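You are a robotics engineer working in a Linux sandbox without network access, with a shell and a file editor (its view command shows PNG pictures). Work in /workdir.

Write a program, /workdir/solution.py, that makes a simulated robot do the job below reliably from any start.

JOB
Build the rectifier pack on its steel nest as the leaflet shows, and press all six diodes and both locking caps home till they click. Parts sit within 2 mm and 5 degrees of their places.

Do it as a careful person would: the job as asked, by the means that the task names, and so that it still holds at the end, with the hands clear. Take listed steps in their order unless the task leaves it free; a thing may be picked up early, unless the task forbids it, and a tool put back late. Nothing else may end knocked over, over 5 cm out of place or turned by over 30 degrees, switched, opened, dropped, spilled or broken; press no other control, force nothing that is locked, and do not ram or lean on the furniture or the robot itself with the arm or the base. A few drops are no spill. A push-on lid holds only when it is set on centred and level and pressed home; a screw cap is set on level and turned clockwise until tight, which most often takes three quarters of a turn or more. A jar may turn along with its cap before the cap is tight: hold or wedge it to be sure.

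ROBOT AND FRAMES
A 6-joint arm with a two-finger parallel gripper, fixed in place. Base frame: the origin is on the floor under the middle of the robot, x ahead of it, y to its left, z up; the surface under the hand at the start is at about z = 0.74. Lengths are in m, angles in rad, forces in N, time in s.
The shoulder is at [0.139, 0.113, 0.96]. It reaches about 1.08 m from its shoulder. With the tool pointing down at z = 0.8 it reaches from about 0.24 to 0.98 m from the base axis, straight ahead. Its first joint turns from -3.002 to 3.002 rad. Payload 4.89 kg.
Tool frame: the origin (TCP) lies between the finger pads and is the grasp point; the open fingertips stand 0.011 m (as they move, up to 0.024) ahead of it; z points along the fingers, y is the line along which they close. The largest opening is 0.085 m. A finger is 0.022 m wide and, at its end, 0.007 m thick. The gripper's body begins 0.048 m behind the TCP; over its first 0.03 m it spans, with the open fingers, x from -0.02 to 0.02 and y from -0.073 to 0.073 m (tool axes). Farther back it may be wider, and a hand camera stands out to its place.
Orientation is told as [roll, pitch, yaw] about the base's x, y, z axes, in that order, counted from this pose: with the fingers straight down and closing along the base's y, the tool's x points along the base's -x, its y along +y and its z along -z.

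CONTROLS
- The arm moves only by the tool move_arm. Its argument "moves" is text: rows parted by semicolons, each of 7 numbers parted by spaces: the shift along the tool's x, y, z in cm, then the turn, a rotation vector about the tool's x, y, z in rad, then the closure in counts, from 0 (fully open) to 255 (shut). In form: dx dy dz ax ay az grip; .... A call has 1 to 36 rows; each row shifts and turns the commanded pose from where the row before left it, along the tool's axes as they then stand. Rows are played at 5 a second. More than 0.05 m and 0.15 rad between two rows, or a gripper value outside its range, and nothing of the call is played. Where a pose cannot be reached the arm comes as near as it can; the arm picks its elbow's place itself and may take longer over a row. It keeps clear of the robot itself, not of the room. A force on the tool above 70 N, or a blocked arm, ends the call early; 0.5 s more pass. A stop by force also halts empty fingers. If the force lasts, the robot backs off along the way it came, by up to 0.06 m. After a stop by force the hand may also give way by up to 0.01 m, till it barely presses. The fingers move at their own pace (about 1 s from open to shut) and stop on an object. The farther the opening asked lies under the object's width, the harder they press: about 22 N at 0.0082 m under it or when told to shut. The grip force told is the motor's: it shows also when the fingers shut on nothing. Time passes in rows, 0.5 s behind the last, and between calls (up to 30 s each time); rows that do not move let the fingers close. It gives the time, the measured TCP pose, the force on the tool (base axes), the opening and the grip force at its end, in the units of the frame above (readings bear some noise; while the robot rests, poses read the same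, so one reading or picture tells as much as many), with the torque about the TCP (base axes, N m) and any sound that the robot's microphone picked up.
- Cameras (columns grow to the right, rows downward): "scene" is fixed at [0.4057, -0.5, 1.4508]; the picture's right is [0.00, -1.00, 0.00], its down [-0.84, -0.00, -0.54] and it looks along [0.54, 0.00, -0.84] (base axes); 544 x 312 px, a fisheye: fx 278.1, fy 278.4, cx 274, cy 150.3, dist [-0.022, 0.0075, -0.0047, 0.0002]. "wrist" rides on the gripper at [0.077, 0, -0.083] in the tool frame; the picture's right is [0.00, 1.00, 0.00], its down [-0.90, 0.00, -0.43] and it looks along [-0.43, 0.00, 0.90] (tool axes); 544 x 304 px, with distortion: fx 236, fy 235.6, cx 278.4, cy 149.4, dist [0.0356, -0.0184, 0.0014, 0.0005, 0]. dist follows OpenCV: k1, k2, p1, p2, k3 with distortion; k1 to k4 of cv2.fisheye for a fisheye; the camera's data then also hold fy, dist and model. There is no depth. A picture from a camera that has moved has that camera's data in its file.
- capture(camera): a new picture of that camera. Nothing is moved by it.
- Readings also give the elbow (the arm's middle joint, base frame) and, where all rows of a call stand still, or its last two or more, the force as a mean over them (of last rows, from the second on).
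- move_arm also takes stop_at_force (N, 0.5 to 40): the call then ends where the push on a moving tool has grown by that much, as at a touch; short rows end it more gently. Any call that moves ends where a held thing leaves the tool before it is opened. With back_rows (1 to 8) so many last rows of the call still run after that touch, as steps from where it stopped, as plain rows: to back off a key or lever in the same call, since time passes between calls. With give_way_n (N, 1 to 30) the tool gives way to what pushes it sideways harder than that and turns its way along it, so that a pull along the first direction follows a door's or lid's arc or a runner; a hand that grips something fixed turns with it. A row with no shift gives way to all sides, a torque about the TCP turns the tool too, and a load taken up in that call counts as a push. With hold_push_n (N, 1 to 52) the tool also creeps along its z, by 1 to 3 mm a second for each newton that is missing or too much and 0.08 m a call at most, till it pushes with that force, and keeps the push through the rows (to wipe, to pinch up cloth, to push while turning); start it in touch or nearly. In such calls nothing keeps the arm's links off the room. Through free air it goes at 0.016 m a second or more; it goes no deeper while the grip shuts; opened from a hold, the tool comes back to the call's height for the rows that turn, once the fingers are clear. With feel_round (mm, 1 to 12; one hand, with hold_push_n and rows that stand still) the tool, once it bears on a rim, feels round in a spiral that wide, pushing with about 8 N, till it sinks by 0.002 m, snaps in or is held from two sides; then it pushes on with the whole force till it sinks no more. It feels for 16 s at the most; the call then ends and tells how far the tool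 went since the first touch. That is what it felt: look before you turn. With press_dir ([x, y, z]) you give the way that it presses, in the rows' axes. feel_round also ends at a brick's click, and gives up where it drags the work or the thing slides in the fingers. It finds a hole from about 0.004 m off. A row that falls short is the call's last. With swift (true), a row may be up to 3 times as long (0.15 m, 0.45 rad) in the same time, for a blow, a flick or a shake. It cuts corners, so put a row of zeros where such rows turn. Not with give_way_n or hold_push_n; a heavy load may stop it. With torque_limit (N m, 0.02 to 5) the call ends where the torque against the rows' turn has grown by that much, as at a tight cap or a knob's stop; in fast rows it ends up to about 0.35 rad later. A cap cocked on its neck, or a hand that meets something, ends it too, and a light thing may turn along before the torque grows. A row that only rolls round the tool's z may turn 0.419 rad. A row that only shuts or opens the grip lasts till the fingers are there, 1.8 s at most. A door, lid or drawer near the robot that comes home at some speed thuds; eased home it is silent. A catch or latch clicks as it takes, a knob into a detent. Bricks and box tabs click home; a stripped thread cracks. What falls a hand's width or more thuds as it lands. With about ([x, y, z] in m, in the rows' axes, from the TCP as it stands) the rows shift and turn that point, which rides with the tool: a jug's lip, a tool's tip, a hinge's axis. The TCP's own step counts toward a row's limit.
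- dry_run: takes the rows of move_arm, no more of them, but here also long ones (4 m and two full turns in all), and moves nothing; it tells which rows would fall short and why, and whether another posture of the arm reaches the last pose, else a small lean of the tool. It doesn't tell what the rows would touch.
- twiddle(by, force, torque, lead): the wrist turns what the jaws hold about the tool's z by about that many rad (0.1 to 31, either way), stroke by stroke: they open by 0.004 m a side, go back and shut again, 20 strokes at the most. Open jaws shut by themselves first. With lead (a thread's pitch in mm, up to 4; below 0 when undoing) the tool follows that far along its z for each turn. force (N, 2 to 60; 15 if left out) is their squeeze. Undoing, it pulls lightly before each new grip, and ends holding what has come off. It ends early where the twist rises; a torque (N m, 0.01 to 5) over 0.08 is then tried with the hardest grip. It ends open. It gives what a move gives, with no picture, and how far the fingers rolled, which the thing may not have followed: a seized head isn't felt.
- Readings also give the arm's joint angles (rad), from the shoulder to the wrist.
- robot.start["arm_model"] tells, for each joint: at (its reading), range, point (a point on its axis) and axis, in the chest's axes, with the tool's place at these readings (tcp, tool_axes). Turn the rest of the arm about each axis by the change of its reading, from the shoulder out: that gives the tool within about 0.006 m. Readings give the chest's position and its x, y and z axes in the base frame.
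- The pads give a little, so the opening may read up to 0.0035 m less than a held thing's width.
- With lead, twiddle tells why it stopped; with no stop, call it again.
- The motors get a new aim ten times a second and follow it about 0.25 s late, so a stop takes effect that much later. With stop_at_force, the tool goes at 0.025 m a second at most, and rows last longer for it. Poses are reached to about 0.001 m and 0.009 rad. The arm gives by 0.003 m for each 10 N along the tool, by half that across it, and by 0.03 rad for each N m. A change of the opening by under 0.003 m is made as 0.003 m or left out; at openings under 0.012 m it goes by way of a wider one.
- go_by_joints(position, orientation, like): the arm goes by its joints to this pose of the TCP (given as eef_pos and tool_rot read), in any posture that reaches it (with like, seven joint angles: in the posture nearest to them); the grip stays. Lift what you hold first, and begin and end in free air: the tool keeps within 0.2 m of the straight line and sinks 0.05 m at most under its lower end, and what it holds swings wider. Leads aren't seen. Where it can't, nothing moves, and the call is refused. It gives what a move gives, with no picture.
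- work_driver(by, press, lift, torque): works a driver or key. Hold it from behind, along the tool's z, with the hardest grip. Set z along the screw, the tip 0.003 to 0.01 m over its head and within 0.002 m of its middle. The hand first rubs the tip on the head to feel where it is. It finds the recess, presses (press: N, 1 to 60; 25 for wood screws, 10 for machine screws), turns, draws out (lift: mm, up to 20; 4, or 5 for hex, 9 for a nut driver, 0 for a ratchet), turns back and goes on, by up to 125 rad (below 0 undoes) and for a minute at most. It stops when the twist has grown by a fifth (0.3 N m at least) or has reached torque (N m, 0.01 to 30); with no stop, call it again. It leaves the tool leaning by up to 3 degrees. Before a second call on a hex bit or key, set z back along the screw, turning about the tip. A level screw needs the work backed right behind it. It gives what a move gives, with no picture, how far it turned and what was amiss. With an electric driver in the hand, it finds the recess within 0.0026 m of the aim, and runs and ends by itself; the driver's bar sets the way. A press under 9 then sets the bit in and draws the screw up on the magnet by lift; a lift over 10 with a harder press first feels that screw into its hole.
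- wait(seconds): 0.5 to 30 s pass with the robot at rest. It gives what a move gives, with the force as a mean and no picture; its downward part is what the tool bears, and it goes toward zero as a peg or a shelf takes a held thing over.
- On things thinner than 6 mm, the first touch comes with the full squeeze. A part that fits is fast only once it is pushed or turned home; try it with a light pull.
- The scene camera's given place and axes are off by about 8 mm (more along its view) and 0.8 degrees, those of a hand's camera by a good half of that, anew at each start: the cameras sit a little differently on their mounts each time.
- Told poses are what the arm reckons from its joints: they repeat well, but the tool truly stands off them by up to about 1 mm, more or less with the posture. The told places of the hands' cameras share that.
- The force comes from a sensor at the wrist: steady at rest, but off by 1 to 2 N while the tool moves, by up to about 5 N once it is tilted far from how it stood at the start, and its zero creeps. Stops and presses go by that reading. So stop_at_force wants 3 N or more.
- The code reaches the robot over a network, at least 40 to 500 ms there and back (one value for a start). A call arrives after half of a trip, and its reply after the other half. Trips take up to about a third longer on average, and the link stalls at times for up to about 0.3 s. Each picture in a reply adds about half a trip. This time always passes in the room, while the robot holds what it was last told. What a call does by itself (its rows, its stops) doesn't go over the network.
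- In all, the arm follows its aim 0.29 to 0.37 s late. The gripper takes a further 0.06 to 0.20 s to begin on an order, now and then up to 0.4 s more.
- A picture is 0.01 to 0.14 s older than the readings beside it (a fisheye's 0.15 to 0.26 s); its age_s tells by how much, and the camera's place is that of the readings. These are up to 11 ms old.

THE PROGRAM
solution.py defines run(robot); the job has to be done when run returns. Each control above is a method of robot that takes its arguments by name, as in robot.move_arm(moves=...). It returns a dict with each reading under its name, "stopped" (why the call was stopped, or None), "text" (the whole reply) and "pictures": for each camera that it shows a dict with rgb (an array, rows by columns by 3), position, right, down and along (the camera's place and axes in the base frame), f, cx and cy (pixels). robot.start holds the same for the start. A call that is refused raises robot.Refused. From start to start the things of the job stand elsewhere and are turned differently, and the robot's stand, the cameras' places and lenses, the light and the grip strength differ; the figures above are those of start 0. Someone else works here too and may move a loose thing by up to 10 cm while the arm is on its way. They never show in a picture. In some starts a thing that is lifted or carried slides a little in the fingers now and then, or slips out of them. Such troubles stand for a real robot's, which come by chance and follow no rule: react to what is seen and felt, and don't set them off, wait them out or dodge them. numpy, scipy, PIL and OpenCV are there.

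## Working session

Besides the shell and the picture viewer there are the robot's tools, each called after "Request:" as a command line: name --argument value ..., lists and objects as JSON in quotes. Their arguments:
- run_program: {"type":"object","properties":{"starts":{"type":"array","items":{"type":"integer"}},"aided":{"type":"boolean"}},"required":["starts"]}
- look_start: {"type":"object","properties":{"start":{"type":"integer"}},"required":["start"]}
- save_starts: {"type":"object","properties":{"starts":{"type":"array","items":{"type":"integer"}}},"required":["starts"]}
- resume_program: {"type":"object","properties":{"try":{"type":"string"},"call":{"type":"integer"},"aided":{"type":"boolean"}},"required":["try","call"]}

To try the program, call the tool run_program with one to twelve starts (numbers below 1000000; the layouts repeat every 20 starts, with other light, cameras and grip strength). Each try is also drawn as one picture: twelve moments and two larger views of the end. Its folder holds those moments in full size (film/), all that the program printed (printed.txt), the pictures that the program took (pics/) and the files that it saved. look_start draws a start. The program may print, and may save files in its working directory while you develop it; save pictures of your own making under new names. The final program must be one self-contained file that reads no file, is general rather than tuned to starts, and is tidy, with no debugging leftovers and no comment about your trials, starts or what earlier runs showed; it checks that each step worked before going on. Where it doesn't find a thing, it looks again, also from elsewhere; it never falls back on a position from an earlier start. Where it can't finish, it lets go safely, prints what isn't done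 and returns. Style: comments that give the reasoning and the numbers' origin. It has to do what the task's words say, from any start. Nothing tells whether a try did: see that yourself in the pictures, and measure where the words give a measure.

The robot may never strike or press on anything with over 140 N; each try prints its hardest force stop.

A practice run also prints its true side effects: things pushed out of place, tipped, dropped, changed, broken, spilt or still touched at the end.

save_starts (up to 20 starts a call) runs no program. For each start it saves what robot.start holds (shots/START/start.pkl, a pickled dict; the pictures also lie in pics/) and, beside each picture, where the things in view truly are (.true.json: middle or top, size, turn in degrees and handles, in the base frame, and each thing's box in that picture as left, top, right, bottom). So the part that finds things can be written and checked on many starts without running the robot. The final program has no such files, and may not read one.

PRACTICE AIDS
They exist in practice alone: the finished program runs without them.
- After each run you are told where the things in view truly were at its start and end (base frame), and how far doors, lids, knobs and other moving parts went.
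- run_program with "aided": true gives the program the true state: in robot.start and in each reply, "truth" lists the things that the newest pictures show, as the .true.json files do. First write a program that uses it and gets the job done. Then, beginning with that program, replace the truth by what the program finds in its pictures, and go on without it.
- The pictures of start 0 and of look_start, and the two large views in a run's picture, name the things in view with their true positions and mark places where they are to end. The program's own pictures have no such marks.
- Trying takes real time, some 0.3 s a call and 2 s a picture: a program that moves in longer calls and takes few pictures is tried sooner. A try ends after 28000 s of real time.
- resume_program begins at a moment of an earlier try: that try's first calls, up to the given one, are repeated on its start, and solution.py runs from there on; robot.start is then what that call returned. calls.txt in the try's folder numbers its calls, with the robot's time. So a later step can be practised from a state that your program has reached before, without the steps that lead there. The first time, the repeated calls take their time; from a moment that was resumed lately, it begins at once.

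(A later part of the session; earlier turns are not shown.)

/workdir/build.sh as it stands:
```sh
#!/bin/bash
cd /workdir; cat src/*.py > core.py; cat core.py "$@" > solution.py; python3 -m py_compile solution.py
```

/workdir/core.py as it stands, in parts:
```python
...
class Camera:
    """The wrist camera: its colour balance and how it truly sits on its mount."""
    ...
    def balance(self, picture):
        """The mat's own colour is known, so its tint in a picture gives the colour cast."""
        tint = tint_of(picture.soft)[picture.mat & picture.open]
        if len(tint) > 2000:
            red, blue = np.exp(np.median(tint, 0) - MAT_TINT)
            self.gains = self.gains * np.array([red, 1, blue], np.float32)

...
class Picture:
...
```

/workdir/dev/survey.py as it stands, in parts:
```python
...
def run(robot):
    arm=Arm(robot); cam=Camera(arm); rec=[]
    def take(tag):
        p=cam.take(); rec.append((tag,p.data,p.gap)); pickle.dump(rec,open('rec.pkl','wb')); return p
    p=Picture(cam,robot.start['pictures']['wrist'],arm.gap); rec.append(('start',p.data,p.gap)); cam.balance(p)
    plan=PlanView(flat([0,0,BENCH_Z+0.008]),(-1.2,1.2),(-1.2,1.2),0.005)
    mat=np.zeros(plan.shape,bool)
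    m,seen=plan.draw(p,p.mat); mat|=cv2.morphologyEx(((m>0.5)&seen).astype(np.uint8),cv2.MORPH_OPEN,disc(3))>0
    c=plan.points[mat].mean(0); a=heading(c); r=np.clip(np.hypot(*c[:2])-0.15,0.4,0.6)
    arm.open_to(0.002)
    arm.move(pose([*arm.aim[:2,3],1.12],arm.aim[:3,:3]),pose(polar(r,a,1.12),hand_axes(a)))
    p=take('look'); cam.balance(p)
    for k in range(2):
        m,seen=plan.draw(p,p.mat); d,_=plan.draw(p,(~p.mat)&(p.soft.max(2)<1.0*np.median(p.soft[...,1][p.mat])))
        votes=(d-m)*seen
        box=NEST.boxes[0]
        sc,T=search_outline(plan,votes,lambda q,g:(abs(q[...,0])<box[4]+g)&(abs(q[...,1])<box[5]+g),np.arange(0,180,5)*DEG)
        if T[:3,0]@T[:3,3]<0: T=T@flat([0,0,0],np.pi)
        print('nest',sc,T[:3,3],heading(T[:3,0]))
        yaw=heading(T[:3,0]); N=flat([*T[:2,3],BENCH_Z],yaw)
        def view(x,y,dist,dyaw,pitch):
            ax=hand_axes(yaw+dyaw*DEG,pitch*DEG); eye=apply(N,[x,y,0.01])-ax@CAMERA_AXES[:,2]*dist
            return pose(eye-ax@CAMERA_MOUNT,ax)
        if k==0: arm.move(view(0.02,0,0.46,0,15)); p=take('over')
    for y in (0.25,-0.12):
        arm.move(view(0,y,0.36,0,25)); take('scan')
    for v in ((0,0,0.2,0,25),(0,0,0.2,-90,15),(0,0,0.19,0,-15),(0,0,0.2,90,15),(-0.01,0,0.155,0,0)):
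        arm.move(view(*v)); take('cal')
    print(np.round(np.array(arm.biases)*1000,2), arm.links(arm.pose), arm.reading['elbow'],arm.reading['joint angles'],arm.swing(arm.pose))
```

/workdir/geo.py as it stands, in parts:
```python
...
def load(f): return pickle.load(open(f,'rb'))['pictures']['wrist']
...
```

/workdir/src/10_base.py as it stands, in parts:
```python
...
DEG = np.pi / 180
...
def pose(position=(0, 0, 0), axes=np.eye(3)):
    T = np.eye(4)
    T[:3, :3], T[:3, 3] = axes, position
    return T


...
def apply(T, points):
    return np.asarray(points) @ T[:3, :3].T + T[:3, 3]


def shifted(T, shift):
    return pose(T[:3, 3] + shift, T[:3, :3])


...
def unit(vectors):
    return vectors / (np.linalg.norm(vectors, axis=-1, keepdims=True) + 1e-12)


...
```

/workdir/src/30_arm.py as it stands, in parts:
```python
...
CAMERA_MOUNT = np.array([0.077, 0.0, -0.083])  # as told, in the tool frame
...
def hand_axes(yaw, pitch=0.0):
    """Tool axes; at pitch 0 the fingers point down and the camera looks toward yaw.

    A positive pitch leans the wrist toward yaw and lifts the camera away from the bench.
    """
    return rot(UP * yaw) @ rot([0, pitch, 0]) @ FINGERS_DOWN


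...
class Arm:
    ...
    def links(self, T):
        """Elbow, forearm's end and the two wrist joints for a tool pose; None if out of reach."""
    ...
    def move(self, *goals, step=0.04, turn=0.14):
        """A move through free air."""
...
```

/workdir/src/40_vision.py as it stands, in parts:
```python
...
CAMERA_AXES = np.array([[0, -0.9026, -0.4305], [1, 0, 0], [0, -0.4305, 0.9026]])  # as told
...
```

View /workdir/v/sheet0.png

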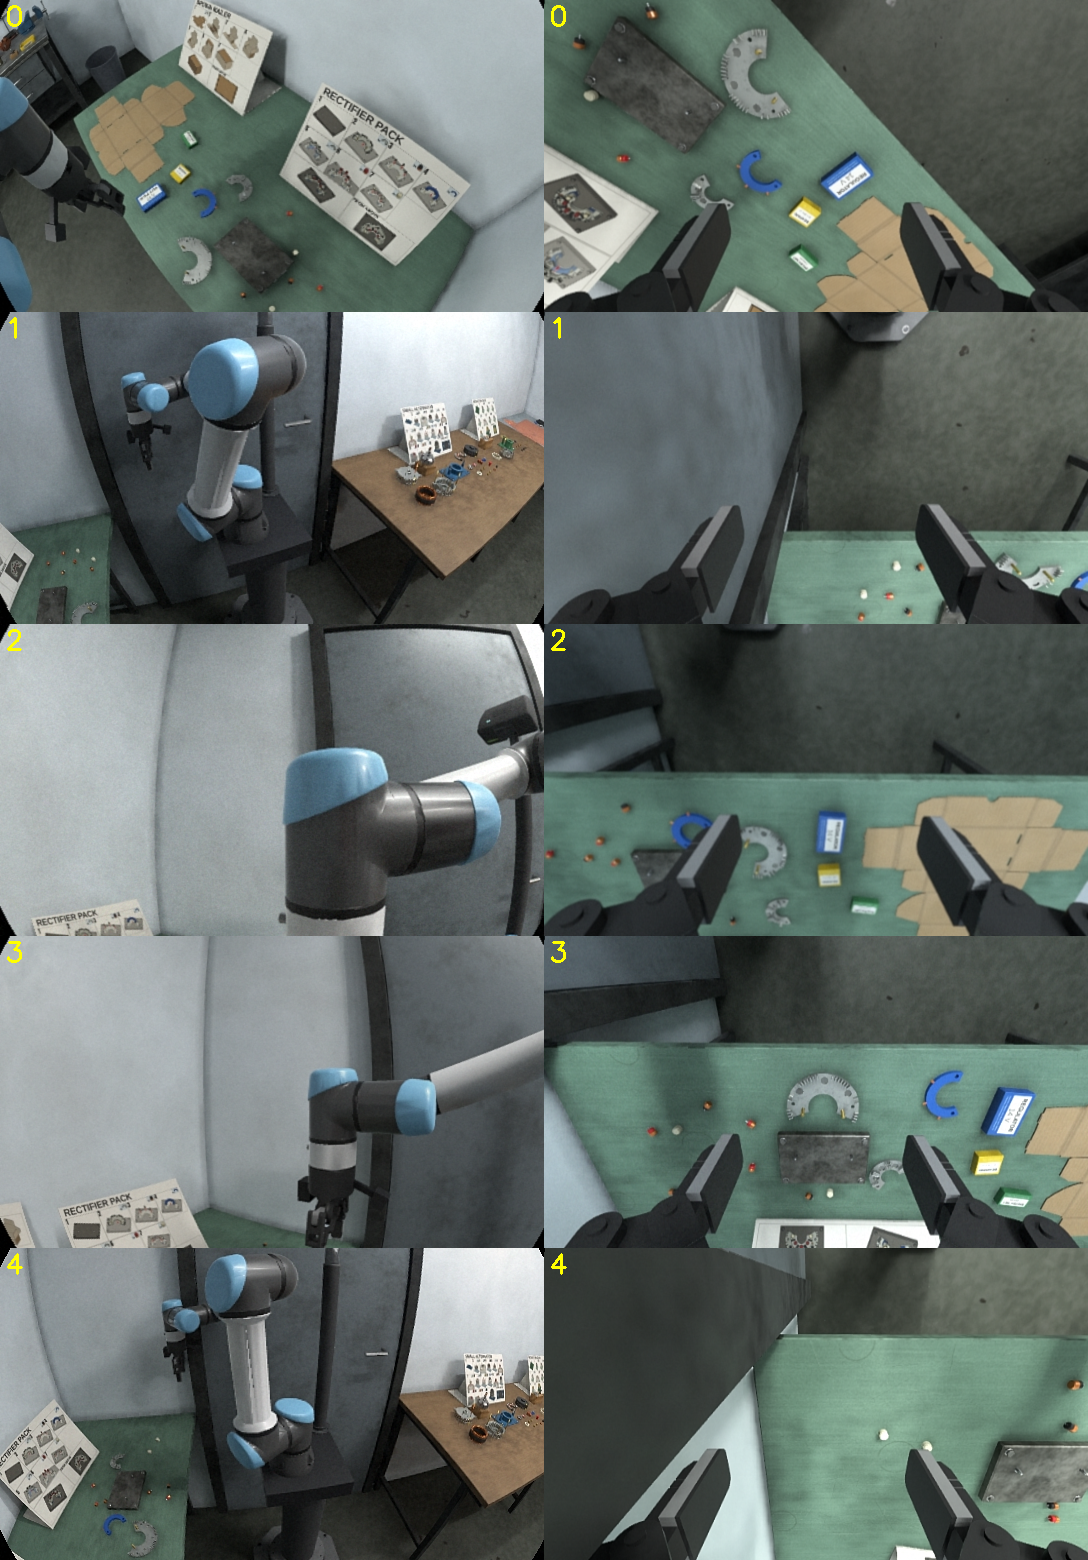

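```bash
cd /workdir && cat > recm.py <<'EOF'
import pickle,cv2,numpy as np,sys
def grid(ims,cols,out,sc=1):
    ims=[cv2.resize(np.ascontiguousarray(i),None,fx=sc,fy=sc,interpolation=cv2.INTER_CUBIC) if sc!=1 else i for i in ims]
    h=max(i.shape[0] for i in ims); w=max(i.shape[1] for i in ims)
    ims=[np.pad(i,((0,h-i.shape[0]),(0,w-i.shape[1]),(0,0))) for i in ims]
    while len(ims)%cols: ims.append(ims[0]*0)
    cv2.imwrite(out,np.vstack([np.hstack(ims[i:i+cols]) for i in range(0,len(ims),cols)])[:,:,::-1])
if __name__=='__main__':
    rec=pickle.load(open(sys.argv[1]+'/rec.pkl','rb'))
    idx=[int(i) for i in sys.argv[2].split(',')] if len(sys.argv)>2 else range(len(rec))
    ims=[]
    for i in idx:
        im=rec[i][1]['rgb'].copy(); cv2.putText(im,f'{i} {rec[i][0]}',(5,15),0,0.5,(255,255,0),1); ims.append(im)
    grid(ims,int(sys.argv[3]) if len(sys.argv)>3 else 3,'v/a.png',float(sys.argv[4]) if len(sys.argv)>4 else 1)
EOF
python3 recm.py runs/007_start0; cat runs/007_start0/calls.txt | cut -c1-150
```

```text
1 2.4 s move_arm
2 4.4 s move_arm
3 4.4 s capture
4 7.0 s move_arm
5 7.0 s capture
6 9.9 s move_arm
7 10.0 s capture
8 13.0 s move_arm
9 13.0 s capture
10 15.2 s move_arm
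11 15.2 s capture
12 18.6 s move_arm
13 18.7 s capture
14 22.0 s move_arm
15 22.1 s capture
16 25.5 s move_arm
17 25.5 s capture
18 28.9 s move_arm
19 28.9 s capture
```

View /workdir/v/a.png

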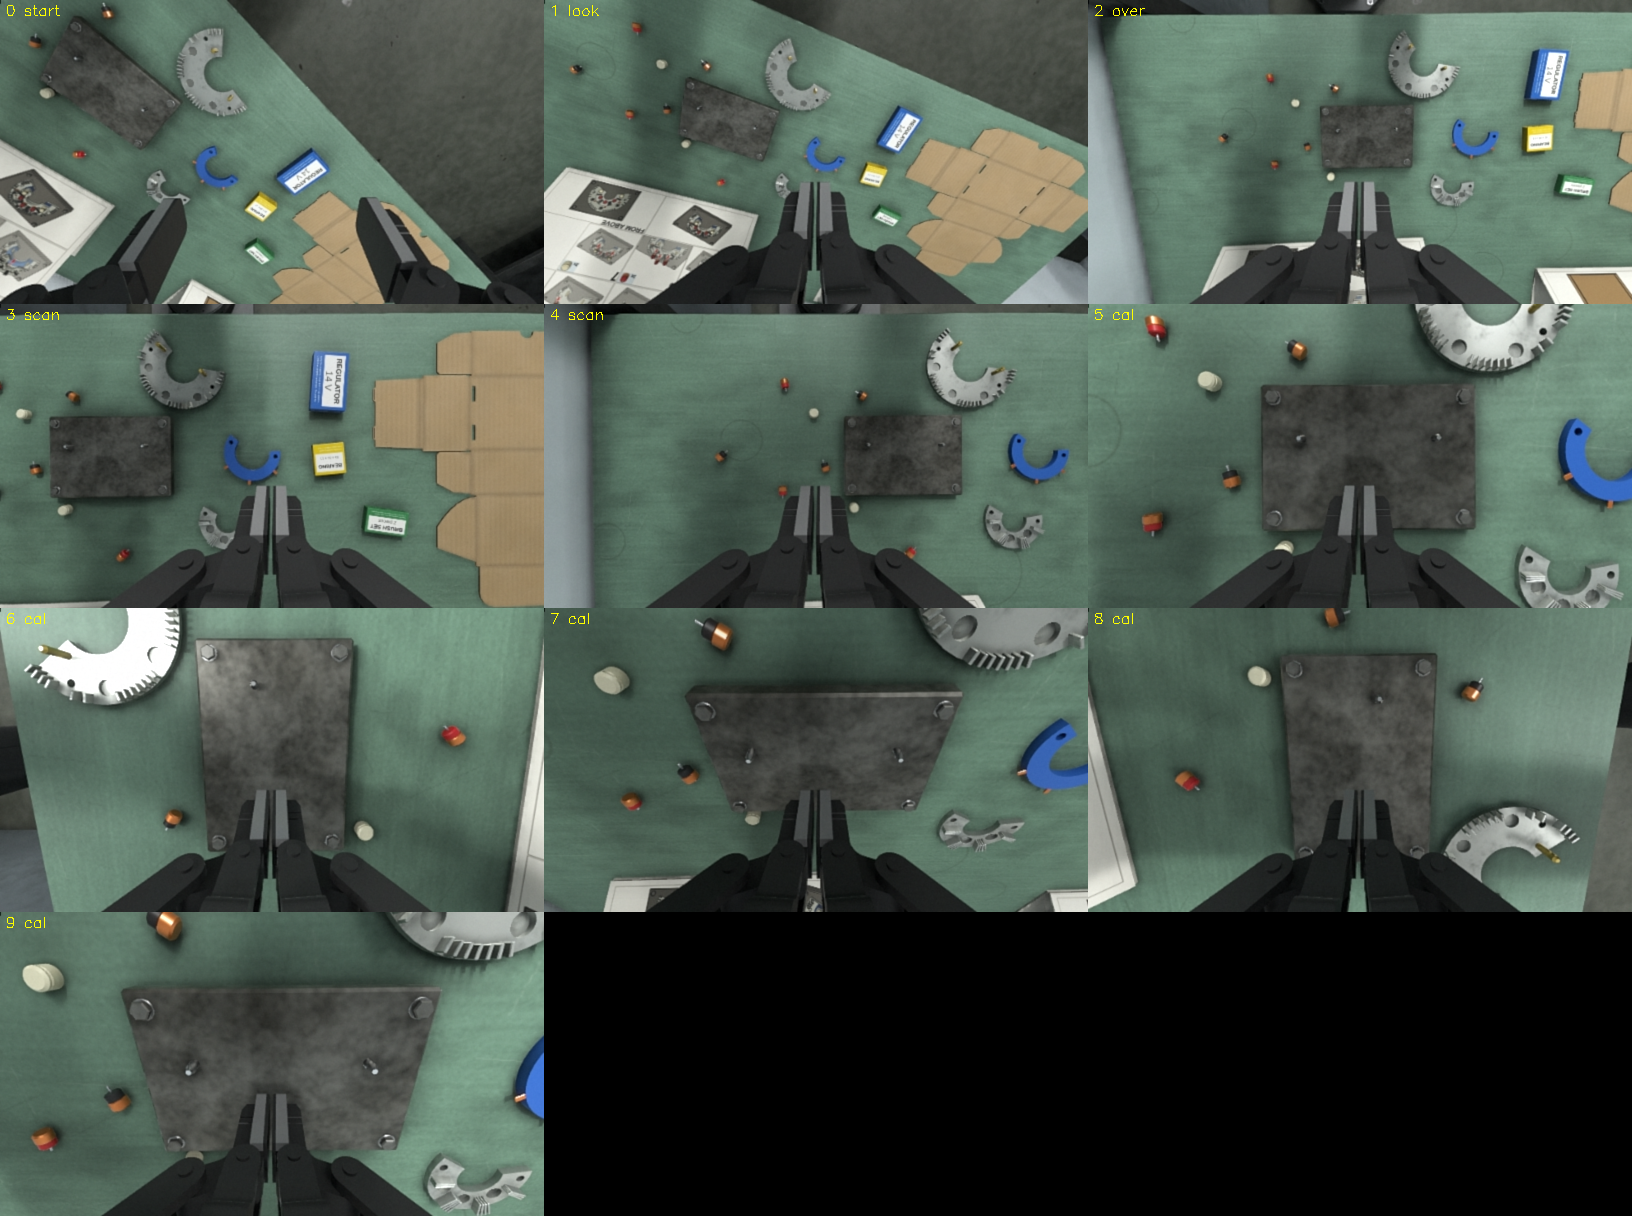

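```bash
cd /workdir && python3 - <<'EOF'
s=open('dev/survey.py').read()
s=s.replace("""            ax=hand_axes(yaw+dyaw*DEG,pitch*DEG); eye=apply(N,[x,y,0.01])-ax@CAMERA_AXES[:,2]*dist
            return pose(eye-ax@CAMERA_MOUNT,ax)
""","""            for less in range(0,60,5):
                ax=hand_axes(yaw+dyaw*DEG,(pitch-less)*DEG); eye=apply(N,[x,y,0.01])-ax@CAMERA_AXES[:,2]*dist
                T=pose(eye-ax@CAMERA_MOUNT,ax)
                if arm.links(T) is not None and arm.links(shifted(T,unit(T[:3,3]*[1,1,0])*0.01)) is not None: break
            print('view',x,y,dist,dyaw,pitch-less)
            return T
""")
s=s.replace("""    for y in (0.25,-0.12):
        arm.move(view(0,y,0.36,0,25)); take('scan')""","""    for y in (0.22,-0.12):
        arm.move(view(0.02,y,0.34,0,15)); take('scan')""")
s=s.replace("    print(np.round(np.array(arm.biases)","    #print(np.round(np.array(arm.biases)")
open('dev/survey.py','w').write(s)
EOF
./build.sh dev/survey.py
```

```text
(no output)
```

Request:
run_program --starts '[0,1,2,3,4,5,6,7,8,9]'

```text
start 0: the program ran to its end; ended at 29 s after 19 calls; force stops 0; side effects: none; picture: runs/008_start0/film.png
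truly, at the start (base frame, m): large heat sink middle [0.531, -0.284, 0.754], turned -166.0 degrees; lead frame middle [0.703, -0.299, 0.744], turned -153.0 degrees; small heat sink middle [0.749, -0.397, 0.747], turned -146.0 degrees; black diode middle [0.477, -0.53, 0.746], turned 153.0 degrees; black diode middle [0.44, -0.414, 0.746], turned -168.0 degrees; black diode middle [0.355, -0.628, 0.746], turned 86.0 degrees; red diode middle [0.664, -0.53, 0.746], turned 90.0 degrees; red diode middle [0.348, -0.485, 0.746], turned -35.0 degrees; locking cap middle [0.555, -0.544, 0.746], turned 0.0 degrees; regulator carton middle [0.702, -0.128, 0.75], turned -49.0 degrees; bearing carton middle [0.783, -0.21, 0.748], turned -130.0 degrees; brown mailer right inner wall middle [0.81, -0.085, 0.741], turned to 0.0 degrees (shut 90.0, open 0.0); brown mailer right wall top middle [0.836, -0.059, 0.741], turned to 0.0 degrees (shut 90.0, open 0.0)
truly, at the end (base frame, m): large heat sink middle [0.531, -0.284, 0.754], turned -166.0 degrees; lead frame middle [0.703, -0.299, 0.744], turned -153.0 degrees; small heat sink middle [0.749, -0.397, 0.747], turned -146.0 degrees; black diode middle [0.477, -0.53, 0.746], turned 153.0 degrees; black diode middle [0.44, -0.414, 0.746], turned -168.0 degrees; black diode middle [0.355, -0.628, 0.746], turned 86.0 degrees; red diode middle [0.46, -0.605, 0.746], turned -44.0 degrees; locking cap middle [0.555, -0.544, 0.746], turned 0.0 degrees; locking cap middle [0.409, -0.485, 0.746], turned 107.0 degrees; rectifier leaflet middle [0.711, -0.726, 0.873], turned -133.0 degrees; bearing carton middle [0.783, -0.21, 0.748], turned -130.0 degrees; regulator carton middle [0.702, -0.128, 0.75], turned -49.0 degrees; brush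 carton middle [0.91, -0.217, 0.748], turned -143.0 degrees; brown mailer right inner wall middle [0.81, -0.085, 0.741], turned to 0.0 degrees (shut 90.0, open 0.0)
truly, parts that move: brown mailer right inner wall turns from 90 (shut) to 0 (open) degrees: 0 at the start, 0 to 0 on the way, 0 at the end; brown mailer right wall top turns from 90 (shut) to 0 (open) degrees: 0 at the start, 0 to 0 on the way, 0 at the end; brown mailer right outer wall turns from 90 (shut) to 0 (open) degrees: -0 at the start, -0 to -0 on the way, -0 at the end
nest 0.8806976079940796 [ 0.55  -0.445  0.748] -0.7853981633974486
view 0.02 0 0.46 0 15
nest 0.8294204473495483 [ 0.545 -0.44   0.748] -0.7853981633974486
view 0.02 0.22 0.34 0 15
view 0.02 -0.12 0.34 0 15
view 0 0 0.2 0 25
view 0 0 0.2 -90 15
view 0 0 0.19 0 -15
view 0 0 0.2 90 15
view -0.01 0 0.155 0 0

start 1: the program ran to its end; ended at 32 s after 19 calls; force stops 0; side effects: none; picture: runs/008_start1/film.png
truly, at the start (base frame, m): large heat sink middle [0.661, 0.18, 0.754], turned -105.0 degrees; lead frame middle [0.694, 0.328, 0.744], turned -164.0 degrees; small heat sink middle [0.82, 0.299, 0.747], turned -132.0 degrees; black diode middle [0.743, 0.228, 0.746], turned -84.0 degrees; black diode middle [0.637, -0.026, 0.746], turned -55.0 degrees; black diode middle [0.765, -0.031, 0.746], turned -136.0 degrees; red diode middle [0.787, -0.132, 0.746], turned -13.0 degrees; red diode middle [0.718, -0.077, 0.746], turned -85.0 degrees; locking cap middle [0.633, -0.071, 0.746], turned -94.0 degrees; locking cap middle [0.713, -0.13, 0.746], turned 79.0 degrees
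truly, at the end (base frame, m): large heat sink middle [0.661, 0.18, 0.754], turned -105.0 degrees; lead frame middle [0.694, 0.328, 0.744], turned -164.0 degrees; small heat sink middle [0.82, 0.299, 0.747], turned -132.0 degrees; black diode middle [0.743, 0.228, 0.746], turned -84.0 degrees; black diode middle [0.765, -0.031, 0.746], turned -136.0 degrees; red diode middle [0.856, -0.09, 0.746], turned -59.0 degrees; rectifier leaflet middle [1.096, 0.028, 0.873], turned -104.0 degrees; bearing carton middle [0.802, 0.455, 0.748], turned -85.0 degrees; regulator carton middle [0.687, 0.455, 0.75], turned -4.0 degrees; brown mailer right inner wall middle [0.733, 0.562, 0.741], turned to 0.0 degrees (shut 90.0, open 0.0)
truly, parts that move: brown mailer right inner wall turns from 90 (shut) to 0 (open) degrees: 0 at the start, 0 to 0 on the way, 0 at the end; brown mailer right wall top turns from 90 (shut) to 0 (open) degrees: 0 at the start, 0 to 0 on the way, 0 at the end; brown mailer right outer wall turns from 90 (shut) to 0 (open) degrees: -0 at the start, -0 to -0 on the way, -0 at the end; brown mailer right back ear turns from 90 (shut) to 0 (open) degrees: 0 at the start, 0 to 0 on the way, 0 at the end; brown mailer right front ear turns from 90 (shut) to 0 (open) degrees: -0 at the start, -0 to -0 on the way, -0 at the end; brown mailer right lid wing turns from 90 (shut) to 0 (open) degrees: 0 at the start, 0 to 0 on the way, 0 at the end
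nest 0.8210082054138184 [0.795 0.14  0.748] 0.0
view 0.02 0 0.46 0 15
nest 0.8048092722892761 [0.79  0.135 0.748] 0.0
view 0.02 0.22 0.34 0 10
view 0.02 -0.12 0.34 0 15
view 0 0 0.2 0 25
view 0 0 0.2 -90 15
view 0 0 0.19 0 -15
view 0 0 0.2 90 15
view -0.01 0 0.155 0 0

start 2: the program ran to its end; ended at 32 s after 19 calls; force stops 0; side effects: none; picture: runs/008_start2/film.png
truly, at the start (base frame, m): large heat sink middle [0.689, 0.168, 0.754], turned 11.0 degrees; lead frame middle [0.633, 0.016, 0.744], turned 135.0 degrees; small heat sink middle [0.876, 0.181, 0.747], turned -178.0 degrees; black diode middle [0.71, -0.21, 0.746], turned -55.0 degrees; black diode middle [0.902, 0.068, 0.746], turned -175.0 degrees; black diode middle [0.582, -0.088, 0.746], turned -171.0 degrees; red diode middle [0.696, -0.285, 0.746], turned 148.0 degrees; red diode middle [0.721, -0.156, 0.746], turned -50.0 degrees; red diode middle [0.665, -0.166, 0.746], turned -29.0 degrees; locking cap middle [0.915, -0.056, 0.746], turned 6.0 degrees; regulator carton middle [0.637, 0.305, 0.75], turned -4.0 degrees; brown mailer right front ear middle [0.593, 0.5, 0.741], turned to -0.0 degrees (shut 90.0, open 0.0); brown mailer right inner wall middle [0.683, 0.412, 0.741], turned to 0.0 degrees (shut 90.0, open 0.0); brown mailer right wall top middle [0.683, 0.449, 0.741], turned to 0.0 degrees (shut 90.0, open 0.0)
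truly, at the end (base frame, m): large heat sink middle [0.689, 0.168, 0.754], turned 11.0 degrees; lead frame middle [0.633, 0.016, 0.744], turned 135.0 degrees; small heat sink middle [0.876, 0.181, 0.747], turned -178.0 degrees; black diode middle [0.902, 0.068, 0.746], turned -175.0 degrees; black diode middle [0.582, -0.088, 0.746], turned -171.0 degrees; red diode middle [0.721, -0.156, 0.746], turned -50.0 degrees; red diode middle [0.665, -0.166, 0.746], turned -29.0 degrees; locking cap middle [0.915, -0.056, 0.746], turned 6.0 degrees; rectifier leaflet middle [1.08, -0.008, 0.873], turned -96.0 degrees
truly, parts that move: brown mailer right front ear turns from 90 (shut) to 0 (open) degrees: -0 at the start, -0 to -0 on the way, -0 at the end; brown mailer right inner wall turns from 90 (shut) to 0 (open) degrees: 0 at the start, 0 to 0 on the way, 0 at the end; brown mailer right wall top turns from 90 (shut) to 0 (open) degrees: 0 at the start, 0 to 0 on the way, 0 at the end; brown mailer right outer wall turns from 90 (shut) to 0 (open) degrees: -0 at the start, -0 to -0 on the way, -0 at the end; brown mailer right back ear turns from 90 (shut) to 0 (open) degrees: 0 at the start, 0 to 0 on the way, 0 at the end; brown mailer right lid wing turns from 90 (shut) to 0 (open) degrees: 0 at the start, 0 to 0 on the way, 0 at the end
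nest 0.8643857836723328 [ 0.745 -0.025  0.748] 0.0
view 0.02 0 0.46 0 15
nest 0.7634797096252441 [ 0.74  -0.02   0.748] 0.0
view 0.02 0.22 0.34 0 15
view 0.02 -0.12 0.34 0 15
view 0 0 0.2 0 25
view 0 0 0.2 -90 15
view 0 0 0.19 0 -15
view 0 0 0.2 90 15
view -0.01 0 0.155 0 0

start 3: the program ran to its end; ended at 33 s after 19 calls; force stops 0; side effects: none; picture: runs/008_start3/film.png
truly, at the start (base frame, m): large heat sink middle [0.663, 0.079, 0.754], turned 87.0 degrees; lead frame middle [0.661, 0.286, 0.744], turned -172.0 degrees; small heat sink middle [0.835, 0.211, 0.747], turned 133.0 degrees; black diode middle [0.905, 0.051, 0.746], turned 51.0 degrees; black diode middle [0.683, -0.131, 0.746], turned -39.0 degrees; black diode middle [0.89, -0.242, 0.746], turned 82.0 degrees; red diode middle [0.717, -0.058, 0.746], turned -126.0 degrees; red diode middle [0.733, -0.244, 0.746], turned -158.0 degrees; red diode middle [0.82, -0.066, 0.746], turned 164.0 degrees; locking cap middle [0.732, -0.196, 0.746], turned -59.0 degrees; locking cap middle [0.894, 0.095, 0.746], turned 43.0 degrees
truly, at the end (base frame, m): large heat sink middle [0.663, 0.079, 0.754], turned 87.0 degrees; lead frame middle [0.661, 0.286, 0.744], turned -172.0 degrees; small heat sink middle [0.835, 0.211, 0.747], turned 133.0 degrees; locking cap middle [0.894, 0.095, 0.746], turned 43.0 degrees; regulator carton middle [0.687, 0.405, 0.75], turned -4.0 degrees; bearing carton middle [0.802, 0.405, 0.748], turned -85.0 degrees; brown mailer right inner wall middle [0.733, 0.512, 0.741], turned to 0.0 degrees (shut 90.0, open 0.0)
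truly, parts that move: brown mailer right front ear turns from 90 (shut) to 0 (open) degrees: -0 at the start, -0 to -0 on the way, -0 at the end; brown mailer right outer wall turns from 90 (shut) to 0 (open) degrees: -0 at the start, -0 to -0 on the way, -0 at the end; brown mailer front wall turns from 90 (shut) to 0 (open) degrees: 0 at the start, 0 to 0 on the way, 0 at the end; brown mailer right inner wall turns from 90 (shut) to 0 (open) degrees: 0 at the start, 0 to 0 on the way, 0 at the end; brown mailer right wall top turns from 90 (shut) to 0 (open) degrees: 0 at the start, 0 to 0 on the way, 0 at the end
nest 0.6043301820755005 [ 0.51  -0.225  0.748] 0.0
view 0.02 0 0.46 0 15
nest 0.44535955786705017 [0.505 0.195 0.748] 0.0
view 0.02 0.22 0.34 0 15
view 0.02 -0.12 0.34 0 15
view 0 0 0.2 0 25
view 0 0 0.2 -90 15
view 0 0 0.19 0 -15
view 0 0 0.2 90 15
view -0.01 0 0.155 0 0

start 4: the program ran to its end; ended at 30 s after 19 calls; force stops 0; side effects: none; picture: runs/008_start4/film.png
truly, at the start (base frame, m): large heat sink middle [0.549, 0.23, 0.754], turned 92.0 degrees; lead frame middle [0.674, 0.173, 0.744], turned -130.0 degrees; small heat sink middle [0.735, -0.124, 0.747], turned -89.0 degrees; black diode middle [0.724, 0.081, 0.746], turned -91.0 degrees; black diode middle [0.556, 0.039, 0.746], turned -117.0 degrees; black diode middle [0.489, 0.021, 0.746], turned 92.0 degrees; red diode middle [0.758, 0.097, 0.746], turned -97.0 degrees; locking cap middle [0.596, -0.173, 0.746], turned -97.0 degrees; locking cap middle [0.575, -0.247, 0.746], turned -37.0 degrees
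truly, at the end (base frame, m): large heat sink middle [0.549, 0.23, 0.754], turned 92.0 degrees; lead frame middle [0.674, 0.173, 0.744], turned -130.0 degrees; small heat sink middle [0.735, -0.124, 0.747], turned -89.0 degrees; black diode middle [0.724, 0.081, 0.746], turned -91.0 degrees; black diode middle [0.556, 0.039, 0.746], turned -117.0 degrees; red diode middle [0.804, 0.012, 0.746], turned 46.0 degrees; rectifier leaflet middle [0.977, 0.0, 0.873], turned -100.0 degrees; bearing carton middle [0.652, 0.355, 0.748], turned -85.0 degrees; regulator carton middle [0.537, 0.355, 0.75], turned -4.0 degrees; brush carton middle [0.747, 0.44, 0.748], turned -98.0 degrees; brown mailer right inner wall middle [0.583, 0.462, 0.741], turned to 0.0 degrees (shut 90.0, open 0.0)
truly, parts that move: brown mailer right inner wall turns from 90 (shut) to 0 (open) degrees: 0 at the start, 0 to 0 on the way, 0 at the end; brown mailer right wall top turns from 90 (shut) to 0 (open) degrees: 0 at the start, 0 to 0 on the way, 0 at the end; brown mailer right outer wall turns from 90 (shut) to 0 (open) degrees: -0 at the start, -0 to -0 on the way, -0 at the end; brown mailer right back ear turns from 90 (shut) to 0 (open) degrees: 0 at the start, 0 to 0 on the way, 0 at the end
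nest 0.8995038866996765 [0.645 0.03  0.748] 0.0
view 0.02 0 0.46 0 15
nest 0.7947164177894592 [0.645 0.025 0.748] 0.0
view 0.02 0.22 0.34 0 15
view 0.02 -0.12 0.34 0 15
view 0 0 0.2 0 25
view 0 0 0.2 -90 15
view 0 0 0.19 0 -15
view 0 0 0.2 90 15
view -0.01 0 0.155 0 0

start 5: the program ran to its end; ended at 29 s after 19 calls; force stops 0; side effects: none; picture: runs/008_start5/film.png
truly, at the start (base frame, m): large heat sink middle [0.568, 0.074, 0.754], turned -93.0 degrees; lead frame middle [0.671, 0.214, 0.744], turned 30.0 degrees; small heat sink middle [0.753, -0.118, 0.747], turned 179.0 degrees; black diode middle [0.674, -0.215, 0.746], turned 15.0 degrees; black diode middle [0.801, 0.161, 0.746], turned 45.0 degrees; black diode middle [0.773, -0.222, 0.746], turned -5.0 degrees; red diode middle [0.851, -0.021, 0.746], turned -159.0 degrees; red diode middle [0.6, -0.094, 0.746], turned 41.0 degrees; red diode middle [0.558, -0.187, 0.746], turned -60.0 degrees; locking cap middle [0.711, -0.216, 0.746], turned -155.0 degrees; locking cap middle [0.651, -0.084, 0.746], turned 178.0 degrees
truly, at the end (base frame, m): large heat sink middle [0.568, 0.074, 0.754], turned -93.0 degrees; lead frame middle [0.671, 0.214, 0.744], turned 30.0 degrees; small heat sink middle [0.753, -0.118, 0.747], turned 179.0 degrees; black diode middle [0.801, 0.161, 0.746], turned 45.0 degrees; black diode middle [0.773, -0.222, 0.746], turned -5.0 degrees; red diode middle [0.851, -0.021, 0.746], turned -159.0 degrees; red diode middle [0.6, -0.094, 0.746], turned 41.0 degrees; locking cap middle [0.651, -0.084, 0.746], turned 178.0 degrees; rectifier leaflet middle [1.026, -0.013, 0.873], turned -75.0 degrees
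truly, parts that move: brown mailer right inner wall turns from 90 (shut) to 0 (open) degrees: 0 at the start, 0 to 0 on the way, 0 at the end; brown mailer right wall top turns from 90 (shut) to 0 (open) degrees: 0 at the start, 0 to 0 on the way, 0 at the end; brown mailer right outer wall turns from 90 (shut) to 0 (open) degrees: -0 at the start, -0 to -0 on the way, -0 at the end; brown mailer right back ear turns from 90 (shut) to 0 (open) degrees: 0 at the start, 0 to 0 on the way, 0 at the end; brown mailer right lid wing turns from 90 (shut) to 0 (open) degrees: 0 at the start, 0 to 0 on the way, 0 at the end; brown mailer right front ear turns from 90 (shut) to 0 (open) degrees: -0 at the start, -0 to -0 on the way, -0 at the end
nest 0.9988426566123962 [0.695 0.035 0.748] 0.0
view 0.02 0 0.46 0 15
nest 0.797738790512085 [0.69  0.035 0.748] 0.0
view 0.02 0.22 0.34 0 15
view 0.02 -0.12 0.34 0 15
view 0 0 0.2 0 25
view 0 0 0.2 -90 15
view 0 0 0.19 0 -15
view 0 0 0.2 90 15
view -0.01 0 0.155 0 0

start 6: the program ran to its end; ended at 32 s after 19 calls; force stops 0; side effects: none; picture: runs/008_start6/film.png
truly, at the start (base frame, m): large heat sink middle [0.605, 0.131, 0.754], turned -90.0 degrees; lead frame middle [0.746, 0.075, 0.744], turned 179.0 degrees; small heat sink middle [0.889, 0.205, 0.747], turned 166.0 degrees; black diode middle [0.678, -0.01, 0.746], turned -102.0 degrees; locking cap middle [0.834, 0.004, 0.746], turned 7.0 degrees; brown mailer right front ear middle [0.593, 0.45, 0.741], turned to -0.0 degrees (shut 90.0, open 0.0); regulator carton middle [0.637, 0.255, 0.75], turned -4.0 degrees; brown mailer right wall top middle [0.683, 0.399, 0.741], turned to 0.0 degrees (shut 90.0, open 0.0); brown mailer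 right inner wall middle [0.683, 0.362, 0.741], turned to 0.0 degrees (shut 90.0, open 0.0); brown mailer right outer wall middle [0.683, 0.437, 0.741], turned to -0.0 degrees (shut 90.0, open 0.0); brown mailer front wall middle [0.592, 0.56, 0.741], turned to 0.0 degrees (shut 90.0, open 0.0); brown mailer middle [0.683, 0.56, 0.741], turned -90.0 degrees; bearing carton middle [0.752, 0.255, 0.748], turned -85.0 degrees; brown mailer right back ear middle [0.773, 0.45, 0.741], turned to 0.0 degrees (shut 90.0, open 0.0); brown mailer left front ear middle [0.593, 0.67, 0.741], turned to -0.0 degrees (shut 90.0, open 0.0); brown mailer back wall middle [0.774, 0.56, 0.741], turned to -0.0 degrees (shut 90.0, open 0.0)
truly, at the end (base frame, m): large heat sink middle [0.605, 0.131, 0.754], turned -90.0 degrees; lead frame middle [0.746, 0.075, 0.744], turned 179.0 degrees; small heat sink middle [0.889, 0.205, 0.747], turned 166.0 degrees; black diode middle [0.678, -0.01, 0.746], turned -102.0 degrees; red diode middle [0.834, -0.202, 0.746], turned 39.0 degrees; red diode middle [0.829, -0.271, 0.746], turned 95.0 degrees; locking cap middle [0.834, 0.004, 0.746], turned 7.0 degrees; rectifier leaflet middle [1.026, -0.116, 0.873], turned -98.0 degrees; bearing carton middle [0.752, 0.255, 0.748], turned -85.0 degrees; regulator carton middle [0.637, 0.255, 0.75], turned -4.0 degrees; brush carton middle [0.847, 0.34, 0.748], turned -98.0 degrees; brown mailer right inner wall middle [0.683, 0.362, 0.741], turned to 0.0 degrees (shut 90.0, open 0.0)
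truly, parts that move: brown mailer right front ear turns from 90 (shut) to 0 (open) degrees: -0 at the start, -0 to -0 on the way, -0 at the end; brown mailer right wall top turns from 90 (shut) to 0 (open) degrees: 0 at the start, 0 to 0 on the way, 0 at the end; brown mailer right inner wall turns from 90 (shut) to 0 (open) degrees: 0 at the start, 0 to 0 on the way, 0 at the end; brown mailer right outer wall turns from 90 (shut) to 0 (open) degrees: -0 at the start, -0 to -0 on the way, -0 at the end; brown mailer front wall turns from 90 (shut) to 0 (open) degrees: 0 at the start, 0 to 0 on the way, 0 at the end; brown mailer right back ear turns from 90 (shut) to 0 (open) degrees: 0 at the start, 0 to 0 on the way, 0 at the end; brown mailer left front ear turns from 90 (shut) to 0 (open) degrees: -0 at the start, -0 to -0 on the way, -0 at the end; brown mailer back wall turns from 90 (shut) to 0 (open) degrees: -0 at the start, -0 to -0 on the way, -0 at the end
nest 0.8814424872398376 [ 0.76  -0.08   0.748] 0.0
view 0.02 0 0.46 0 15
nest 0.8067407011985779 [ 0.75  -0.075  0.748] 0.0
view 0.02 0.22 0.34 0 15
view 0.02 -0.12 0.34 0 15
view 0 0 0.2 0 25
view 0 0 0.2 -90 15
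view 0 0 0.19 0 -15
view 0 0 0.2 90 15
view -0.01 0 0.155 0 0

start 7: the program ran to its end; ended at 31 s after 19 calls; force stops 0; side effects: none; picture: runs/008_start7/film.png
truly, at the start (base frame, m): large heat sink middle [0.654, 0.229, 0.754], turned 2.0 degrees; lead frame middle [0.809, 0.246, 0.744], turned -68.0 degrees; small heat sink middle [0.68, 0.021, 0.747], turned 31.0 degrees; black diode middle [0.727, -0.268, 0.746], turned 175.0 degrees; black diode middle [0.872, -0.068, 0.746], turned -62.0 degrees; black diode middle [0.825, -0.023, 0.746], turned 179.0 degrees; red diode middle [0.908, -0.012, 0.746], turned -93.0 degrees; red diode middle [0.682, -0.05, 0.746], turned -10.0 degrees; locking cap middle [0.68, 0.102, 0.746], turned -21.0 degrees; locking cap middle [0.826, -0.137, 0.746], turned -42.0 degrees
truly, at the end (base frame, m): large heat sink middle [0.654, 0.229, 0.754], turned 2.0 degrees; small heat sink middle [0.68, 0.021, 0.747], turned 31.0 degrees; locking cap middle [0.68, 0.102, 0.746], turned -21.0 degrees; brown mailer right front ear middle [0.643, 0.6, 0.741], turned to -0.0 degrees (shut 90.0, open 0.0); brown mailer front wall middle [0.642, 0.71, 0.741], turned to 0.0 degrees (shut 90.0, open 0.0); brown mailer left front ear middle [0.643, 0.82, 0.741], turned to -0.0 degrees (shut 90.0, open 0.0); regulator carton middle [0.687, 0.405, 0.75], turned -4.0 degrees
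truly, parts that move: brown mailer front wall turns from 90 (shut) to 0 (open) degrees: 0 at the start, 0 to 0 on the way, 0 at the end; brown mailer left outer wall turns from 90 (shut) to 0 (open) degrees: -0 at the start, -0 to -0 on the way, -0 at the end; brown mailer right front ear turns from 90 (shut) to 0 (open) degrees: -0 at the start, -0 to -0 on the way, -0 at the end; brown mailer left front ear turns from 90 (shut) to 0 (open) degrees: -0 at the start, -0 to -0 on the way, -0 at the end; brown mailer left inner wall turns from 90 (shut) to 0 (open) degrees: 0 at the start, 0 to 0 on the way, 0 at the end; brown mailer right inner wall turns from 90 (shut) to 0 (open) degrees: 0 at the start, 0 to 0 on the way, 0 at the end; brown mailer right wall top turns from 90 (shut) to 0 (open) degrees: 0 at the start, 0 to 0 on the way, 0 at the end; brown mailer right outer wall turns from 90 (shut) to 0 (open) degrees: -0 at the start, -0 to -0 on the way, -0 at the end
nest 0.5833653807640076 [0.51  0.205 0.748] 0.0
view 0.02 0 0.46 0 15
nest 0.4461924433708191 [0.5   0.625 0.748] 0.0
view 0.02 0.22 0.34 0 -20
view 0.02 -0.12 0.34 0 15
view 0 0 0.2 0 25
view 0 0 0.2 -90 15
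view 0 0 0.19 0 -15
view 0 0 0.2 90 15
view -0.01 0 0.155 0 0

start 8: the program ran to its end; ended at 31 s after 19 calls; force stops 0; side effects: none; picture: runs/008_start8/film.png
truly, at the start (base frame, m): large heat sink middle [0.655, 0.171, 0.754], turned -98.0 degrees; lead frame middle [0.826, 0.204, 0.744], turned -71.0 degrees; small heat sink middle [0.667, 0.005, 0.747], turned -5.0 degrees; black diode middle [0.887, -0.118, 0.746], turned -139.0 degrees; black diode middle [0.864, -0.282, 0.746], turned 142.0 degrees; black diode middle [0.641, 0.066, 0.746], turned 90.0 degrees; red diode middle [0.777, -0.225, 0.746], turned 173.0 degrees; red diode middle [0.91, -0.017, 0.746], turned -29.0 degrees; red diode middle [0.849, -0.08, 0.746], turned -148.0 degrees; locking cap middle [0.669, -0.091, 0.746], turned -162.0 degrees; locking cap middle [0.612, -0.252, 0.746], turned -87.0 degrees
truly, at the end (base frame, m): large heat sink middle [0.655, 0.171, 0.754], turned -98.0 degrees; lead frame middle [0.826, 0.204, 0.744], turned -71.0 degrees; small heat sink middle [0.667, 0.005, 0.747], turned -5.0 degrees; black diode middle [0.887, -0.118, 0.746], turned -139.0 degrees; black diode middle [0.864, -0.282, 0.746], turned 142.0 degrees; black diode middle [0.641, 0.066, 0.746], turned 90.0 degrees; red diode middle [0.777, -0.225, 0.746], turned 173.0 degrees; red diode middle [0.849, -0.08, 0.746], turned -148.0 degrees; locking cap middle [0.669, -0.091, 0.746], turned -162.0 degrees; locking cap middle [0.612, -0.252, 0.746], turned -87.0 degrees; rectifier leaflet middle [1.04, -0.008, 0.873], turned -91.0 degrees; bearing carton middle [0.802, 0.355, 0.748], turned -85.0 degrees; regulator carton middle [0.687, 0.355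, 0.75], turned -4.0 degrees; brush carton middle [0.897, 0.44, 0.748], turned -98.0 degrees; brown mailer right inner wall middle [0.733, 0.462, 0.741], turned to 0.0 degrees (shut 90.0, open 0.0)
truly, parts that move: brown mailer right inner wall turns from 90 (shut) to 0 (open) degrees: 0 at the start, 0 to 0 on the way, 0 at the end; brown mailer right wall top turns from 90 (shut) to 0 (open) degrees: 0 at the start, 0 to 0 on the way, 0 at the end
nest 0.8282569646835327 [0.8   0.03  0.748] 0.0
view 0.02 0 0.46 0 15
nest 0.8284016847610474 [0.795 0.03  0.748] 0.0
view 0.02 0.22 0.34 0 15
view 0.02 -0.12 0.34 0 15
view 0 0 0.2 0 25
view 0 0 0.2 -90 15
view 0 0 0.19 0 -15
view 0 0 0.2 90 15
view -0.01 0 0.155 0 0

start 9: the program ran to its end; ended at 37 s after 19 calls; force stops 0; side effects: none; picture: runs/008_start9/film.png
truly, at the start (base frame, m): large heat sink middle [0.69, 0.175, 0.754], turned -143.0 degrees; lead frame middle [0.724, -0.209, 0.744], turned -170.0 degrees; small heat sink middle [0.849, 0.114, 0.747], turned 170.0 degrees; black diode middle [0.91, -0.045, 0.746], turned -65.0 degrees; black diode middle [0.569, -0.059, 0.746], turned 171.0 degrees; black diode middle [0.604, 0.046, 0.746], turned -31.0 degrees; red diode middle [0.633, -0.103, 0.746], turned 142.0 degrees; red diode middle [0.862, -0.089, 0.746], turned -10.0 degrees; locking cap middle [0.636, -0.253, 0.746], turned 161.0 degrees; regulator carton middle [0.637, 0.305, 0.75], turned -4.0 degrees; bearing carton middle [0.752, 0.305, 0.748], turned -85.0 degrees; brown mailer right inner wall middle [0.683, 0.412, 0.741], turned to 0.0 degrees (shut 90.0, open 0.0); brown mailer right wall top middle [0.683, 0.449, 0.741], turned to 0.0 degrees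 (shut 90.0, open 0.0)
truly, at the end (base frame, m): large heat sink middle [0.69, 0.175, 0.754], turned -143.0 degrees; black diode middle [0.569, -0.059, 0.746], turned 171.0 degrees; black diode middle [0.604, 0.046, 0.746], turned -31.0 degrees; brown mailer front wall middle [0.592, 0.61, 0.741], turned to 0.0 degrees (shut 90.0, open 0.0); brown mailer left front ear middle [0.593, 0.72, 0.741], turned to -0.0 degrees (shut 90.0, open 0.0); brown mailer right front ear middle [0.593, 0.5, 0.741], turned to -0.0 degrees (shut 90.0, open 0.0); regulator carton middle [0.637, 0.305, 0.75], turned -4.0 degrees
truly, parts that move: brown mailer right inner wall turns from 90 (shut) to 0 (open) degrees: 0 at the start, 0 to 0 on the way, 0 at the end; brown mailer right wall top turns from 90 (shut) to 0 (open) degrees: 0 at the start, 0 to 0 on the way, 0 at the end; brown mailer left front ear turns from 90 (shut) to 0 (open) degrees: -0 at the start, -0 to -0 on the way, -0 at the end; brown mailer left inner wall turns from 90 (shut) to 0 (open) degrees: 0 at the start, 0 to 0 on the way, 0 at the end; brown mailer front wall turns from 90 (shut) to 0 (open) degrees: 0 at the start, 0 to 0 on the way, 0 at the end; brown mailer left wall top turns from 90 (shut) to 0 (open) degrees: 0 at the start, 0 to 0 on the way, 0 at the end; brown mailer left outer wall turns from 90 (shut) to 0 (open) degrees: -0 at the start, -0 to -0 on the way, -0 at the end; brown mailer right front ear turns from 90 (shut) to 0 (open) degrees: -0 at the start, -0 to -0 on the way, -0 at the end
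nest 0.584078311920166 [0.465 0.21  0.748] 0.0
view 0.02 0 0.46 0 15
nest 0.45501378178596497 [0.455 0.63  0.748] 0.0
view 0.02 0.22 0.34 0 -15
view 0.02 -0.12 0.34 0 15
view 0 0 0.2 0 25
view 0 0 0.2 -90 15
view 0 0 0.19 0 -15
view 0 0 0.2 90 15
view -0.01 0 0.155 0 0
```

```bash
cd /workdir && python3 - <<'EOF'
from core import *
import pickle,recm
class A: pass
ims=[]
for s in (3,7,9,2):
    rec=pickle.load(open(f'runs/008_start{s}/rec.pkl','rb'))
    cam=Camera(None)
    p=Picture(cam,rec[0][1],rec[0][2]); cam.balance(p)
    p=Picture(cam,rec[1][1],rec[1][2]); cam.balance(p)
    print(s,cam.gains)
    p=Picture(cam,rec[1][1],rec[1][2])
    ims+= [rec[0][1]['rgb'],rec[1][1]['rgb'],np.dstack([np.clip(p.green*800,0,255)]*2+[p.open*100]).astype(np.uint8)]
recm.grid(ims,3,'v/a.png')
EOF
```

```text
3 [1.0494745 1.        0.9609736]
7 [0.99639165 1.         0.99978685]
9 [1.036568   1.         0.98133415]
2 [1.0724723 1.        0.9492828]
```

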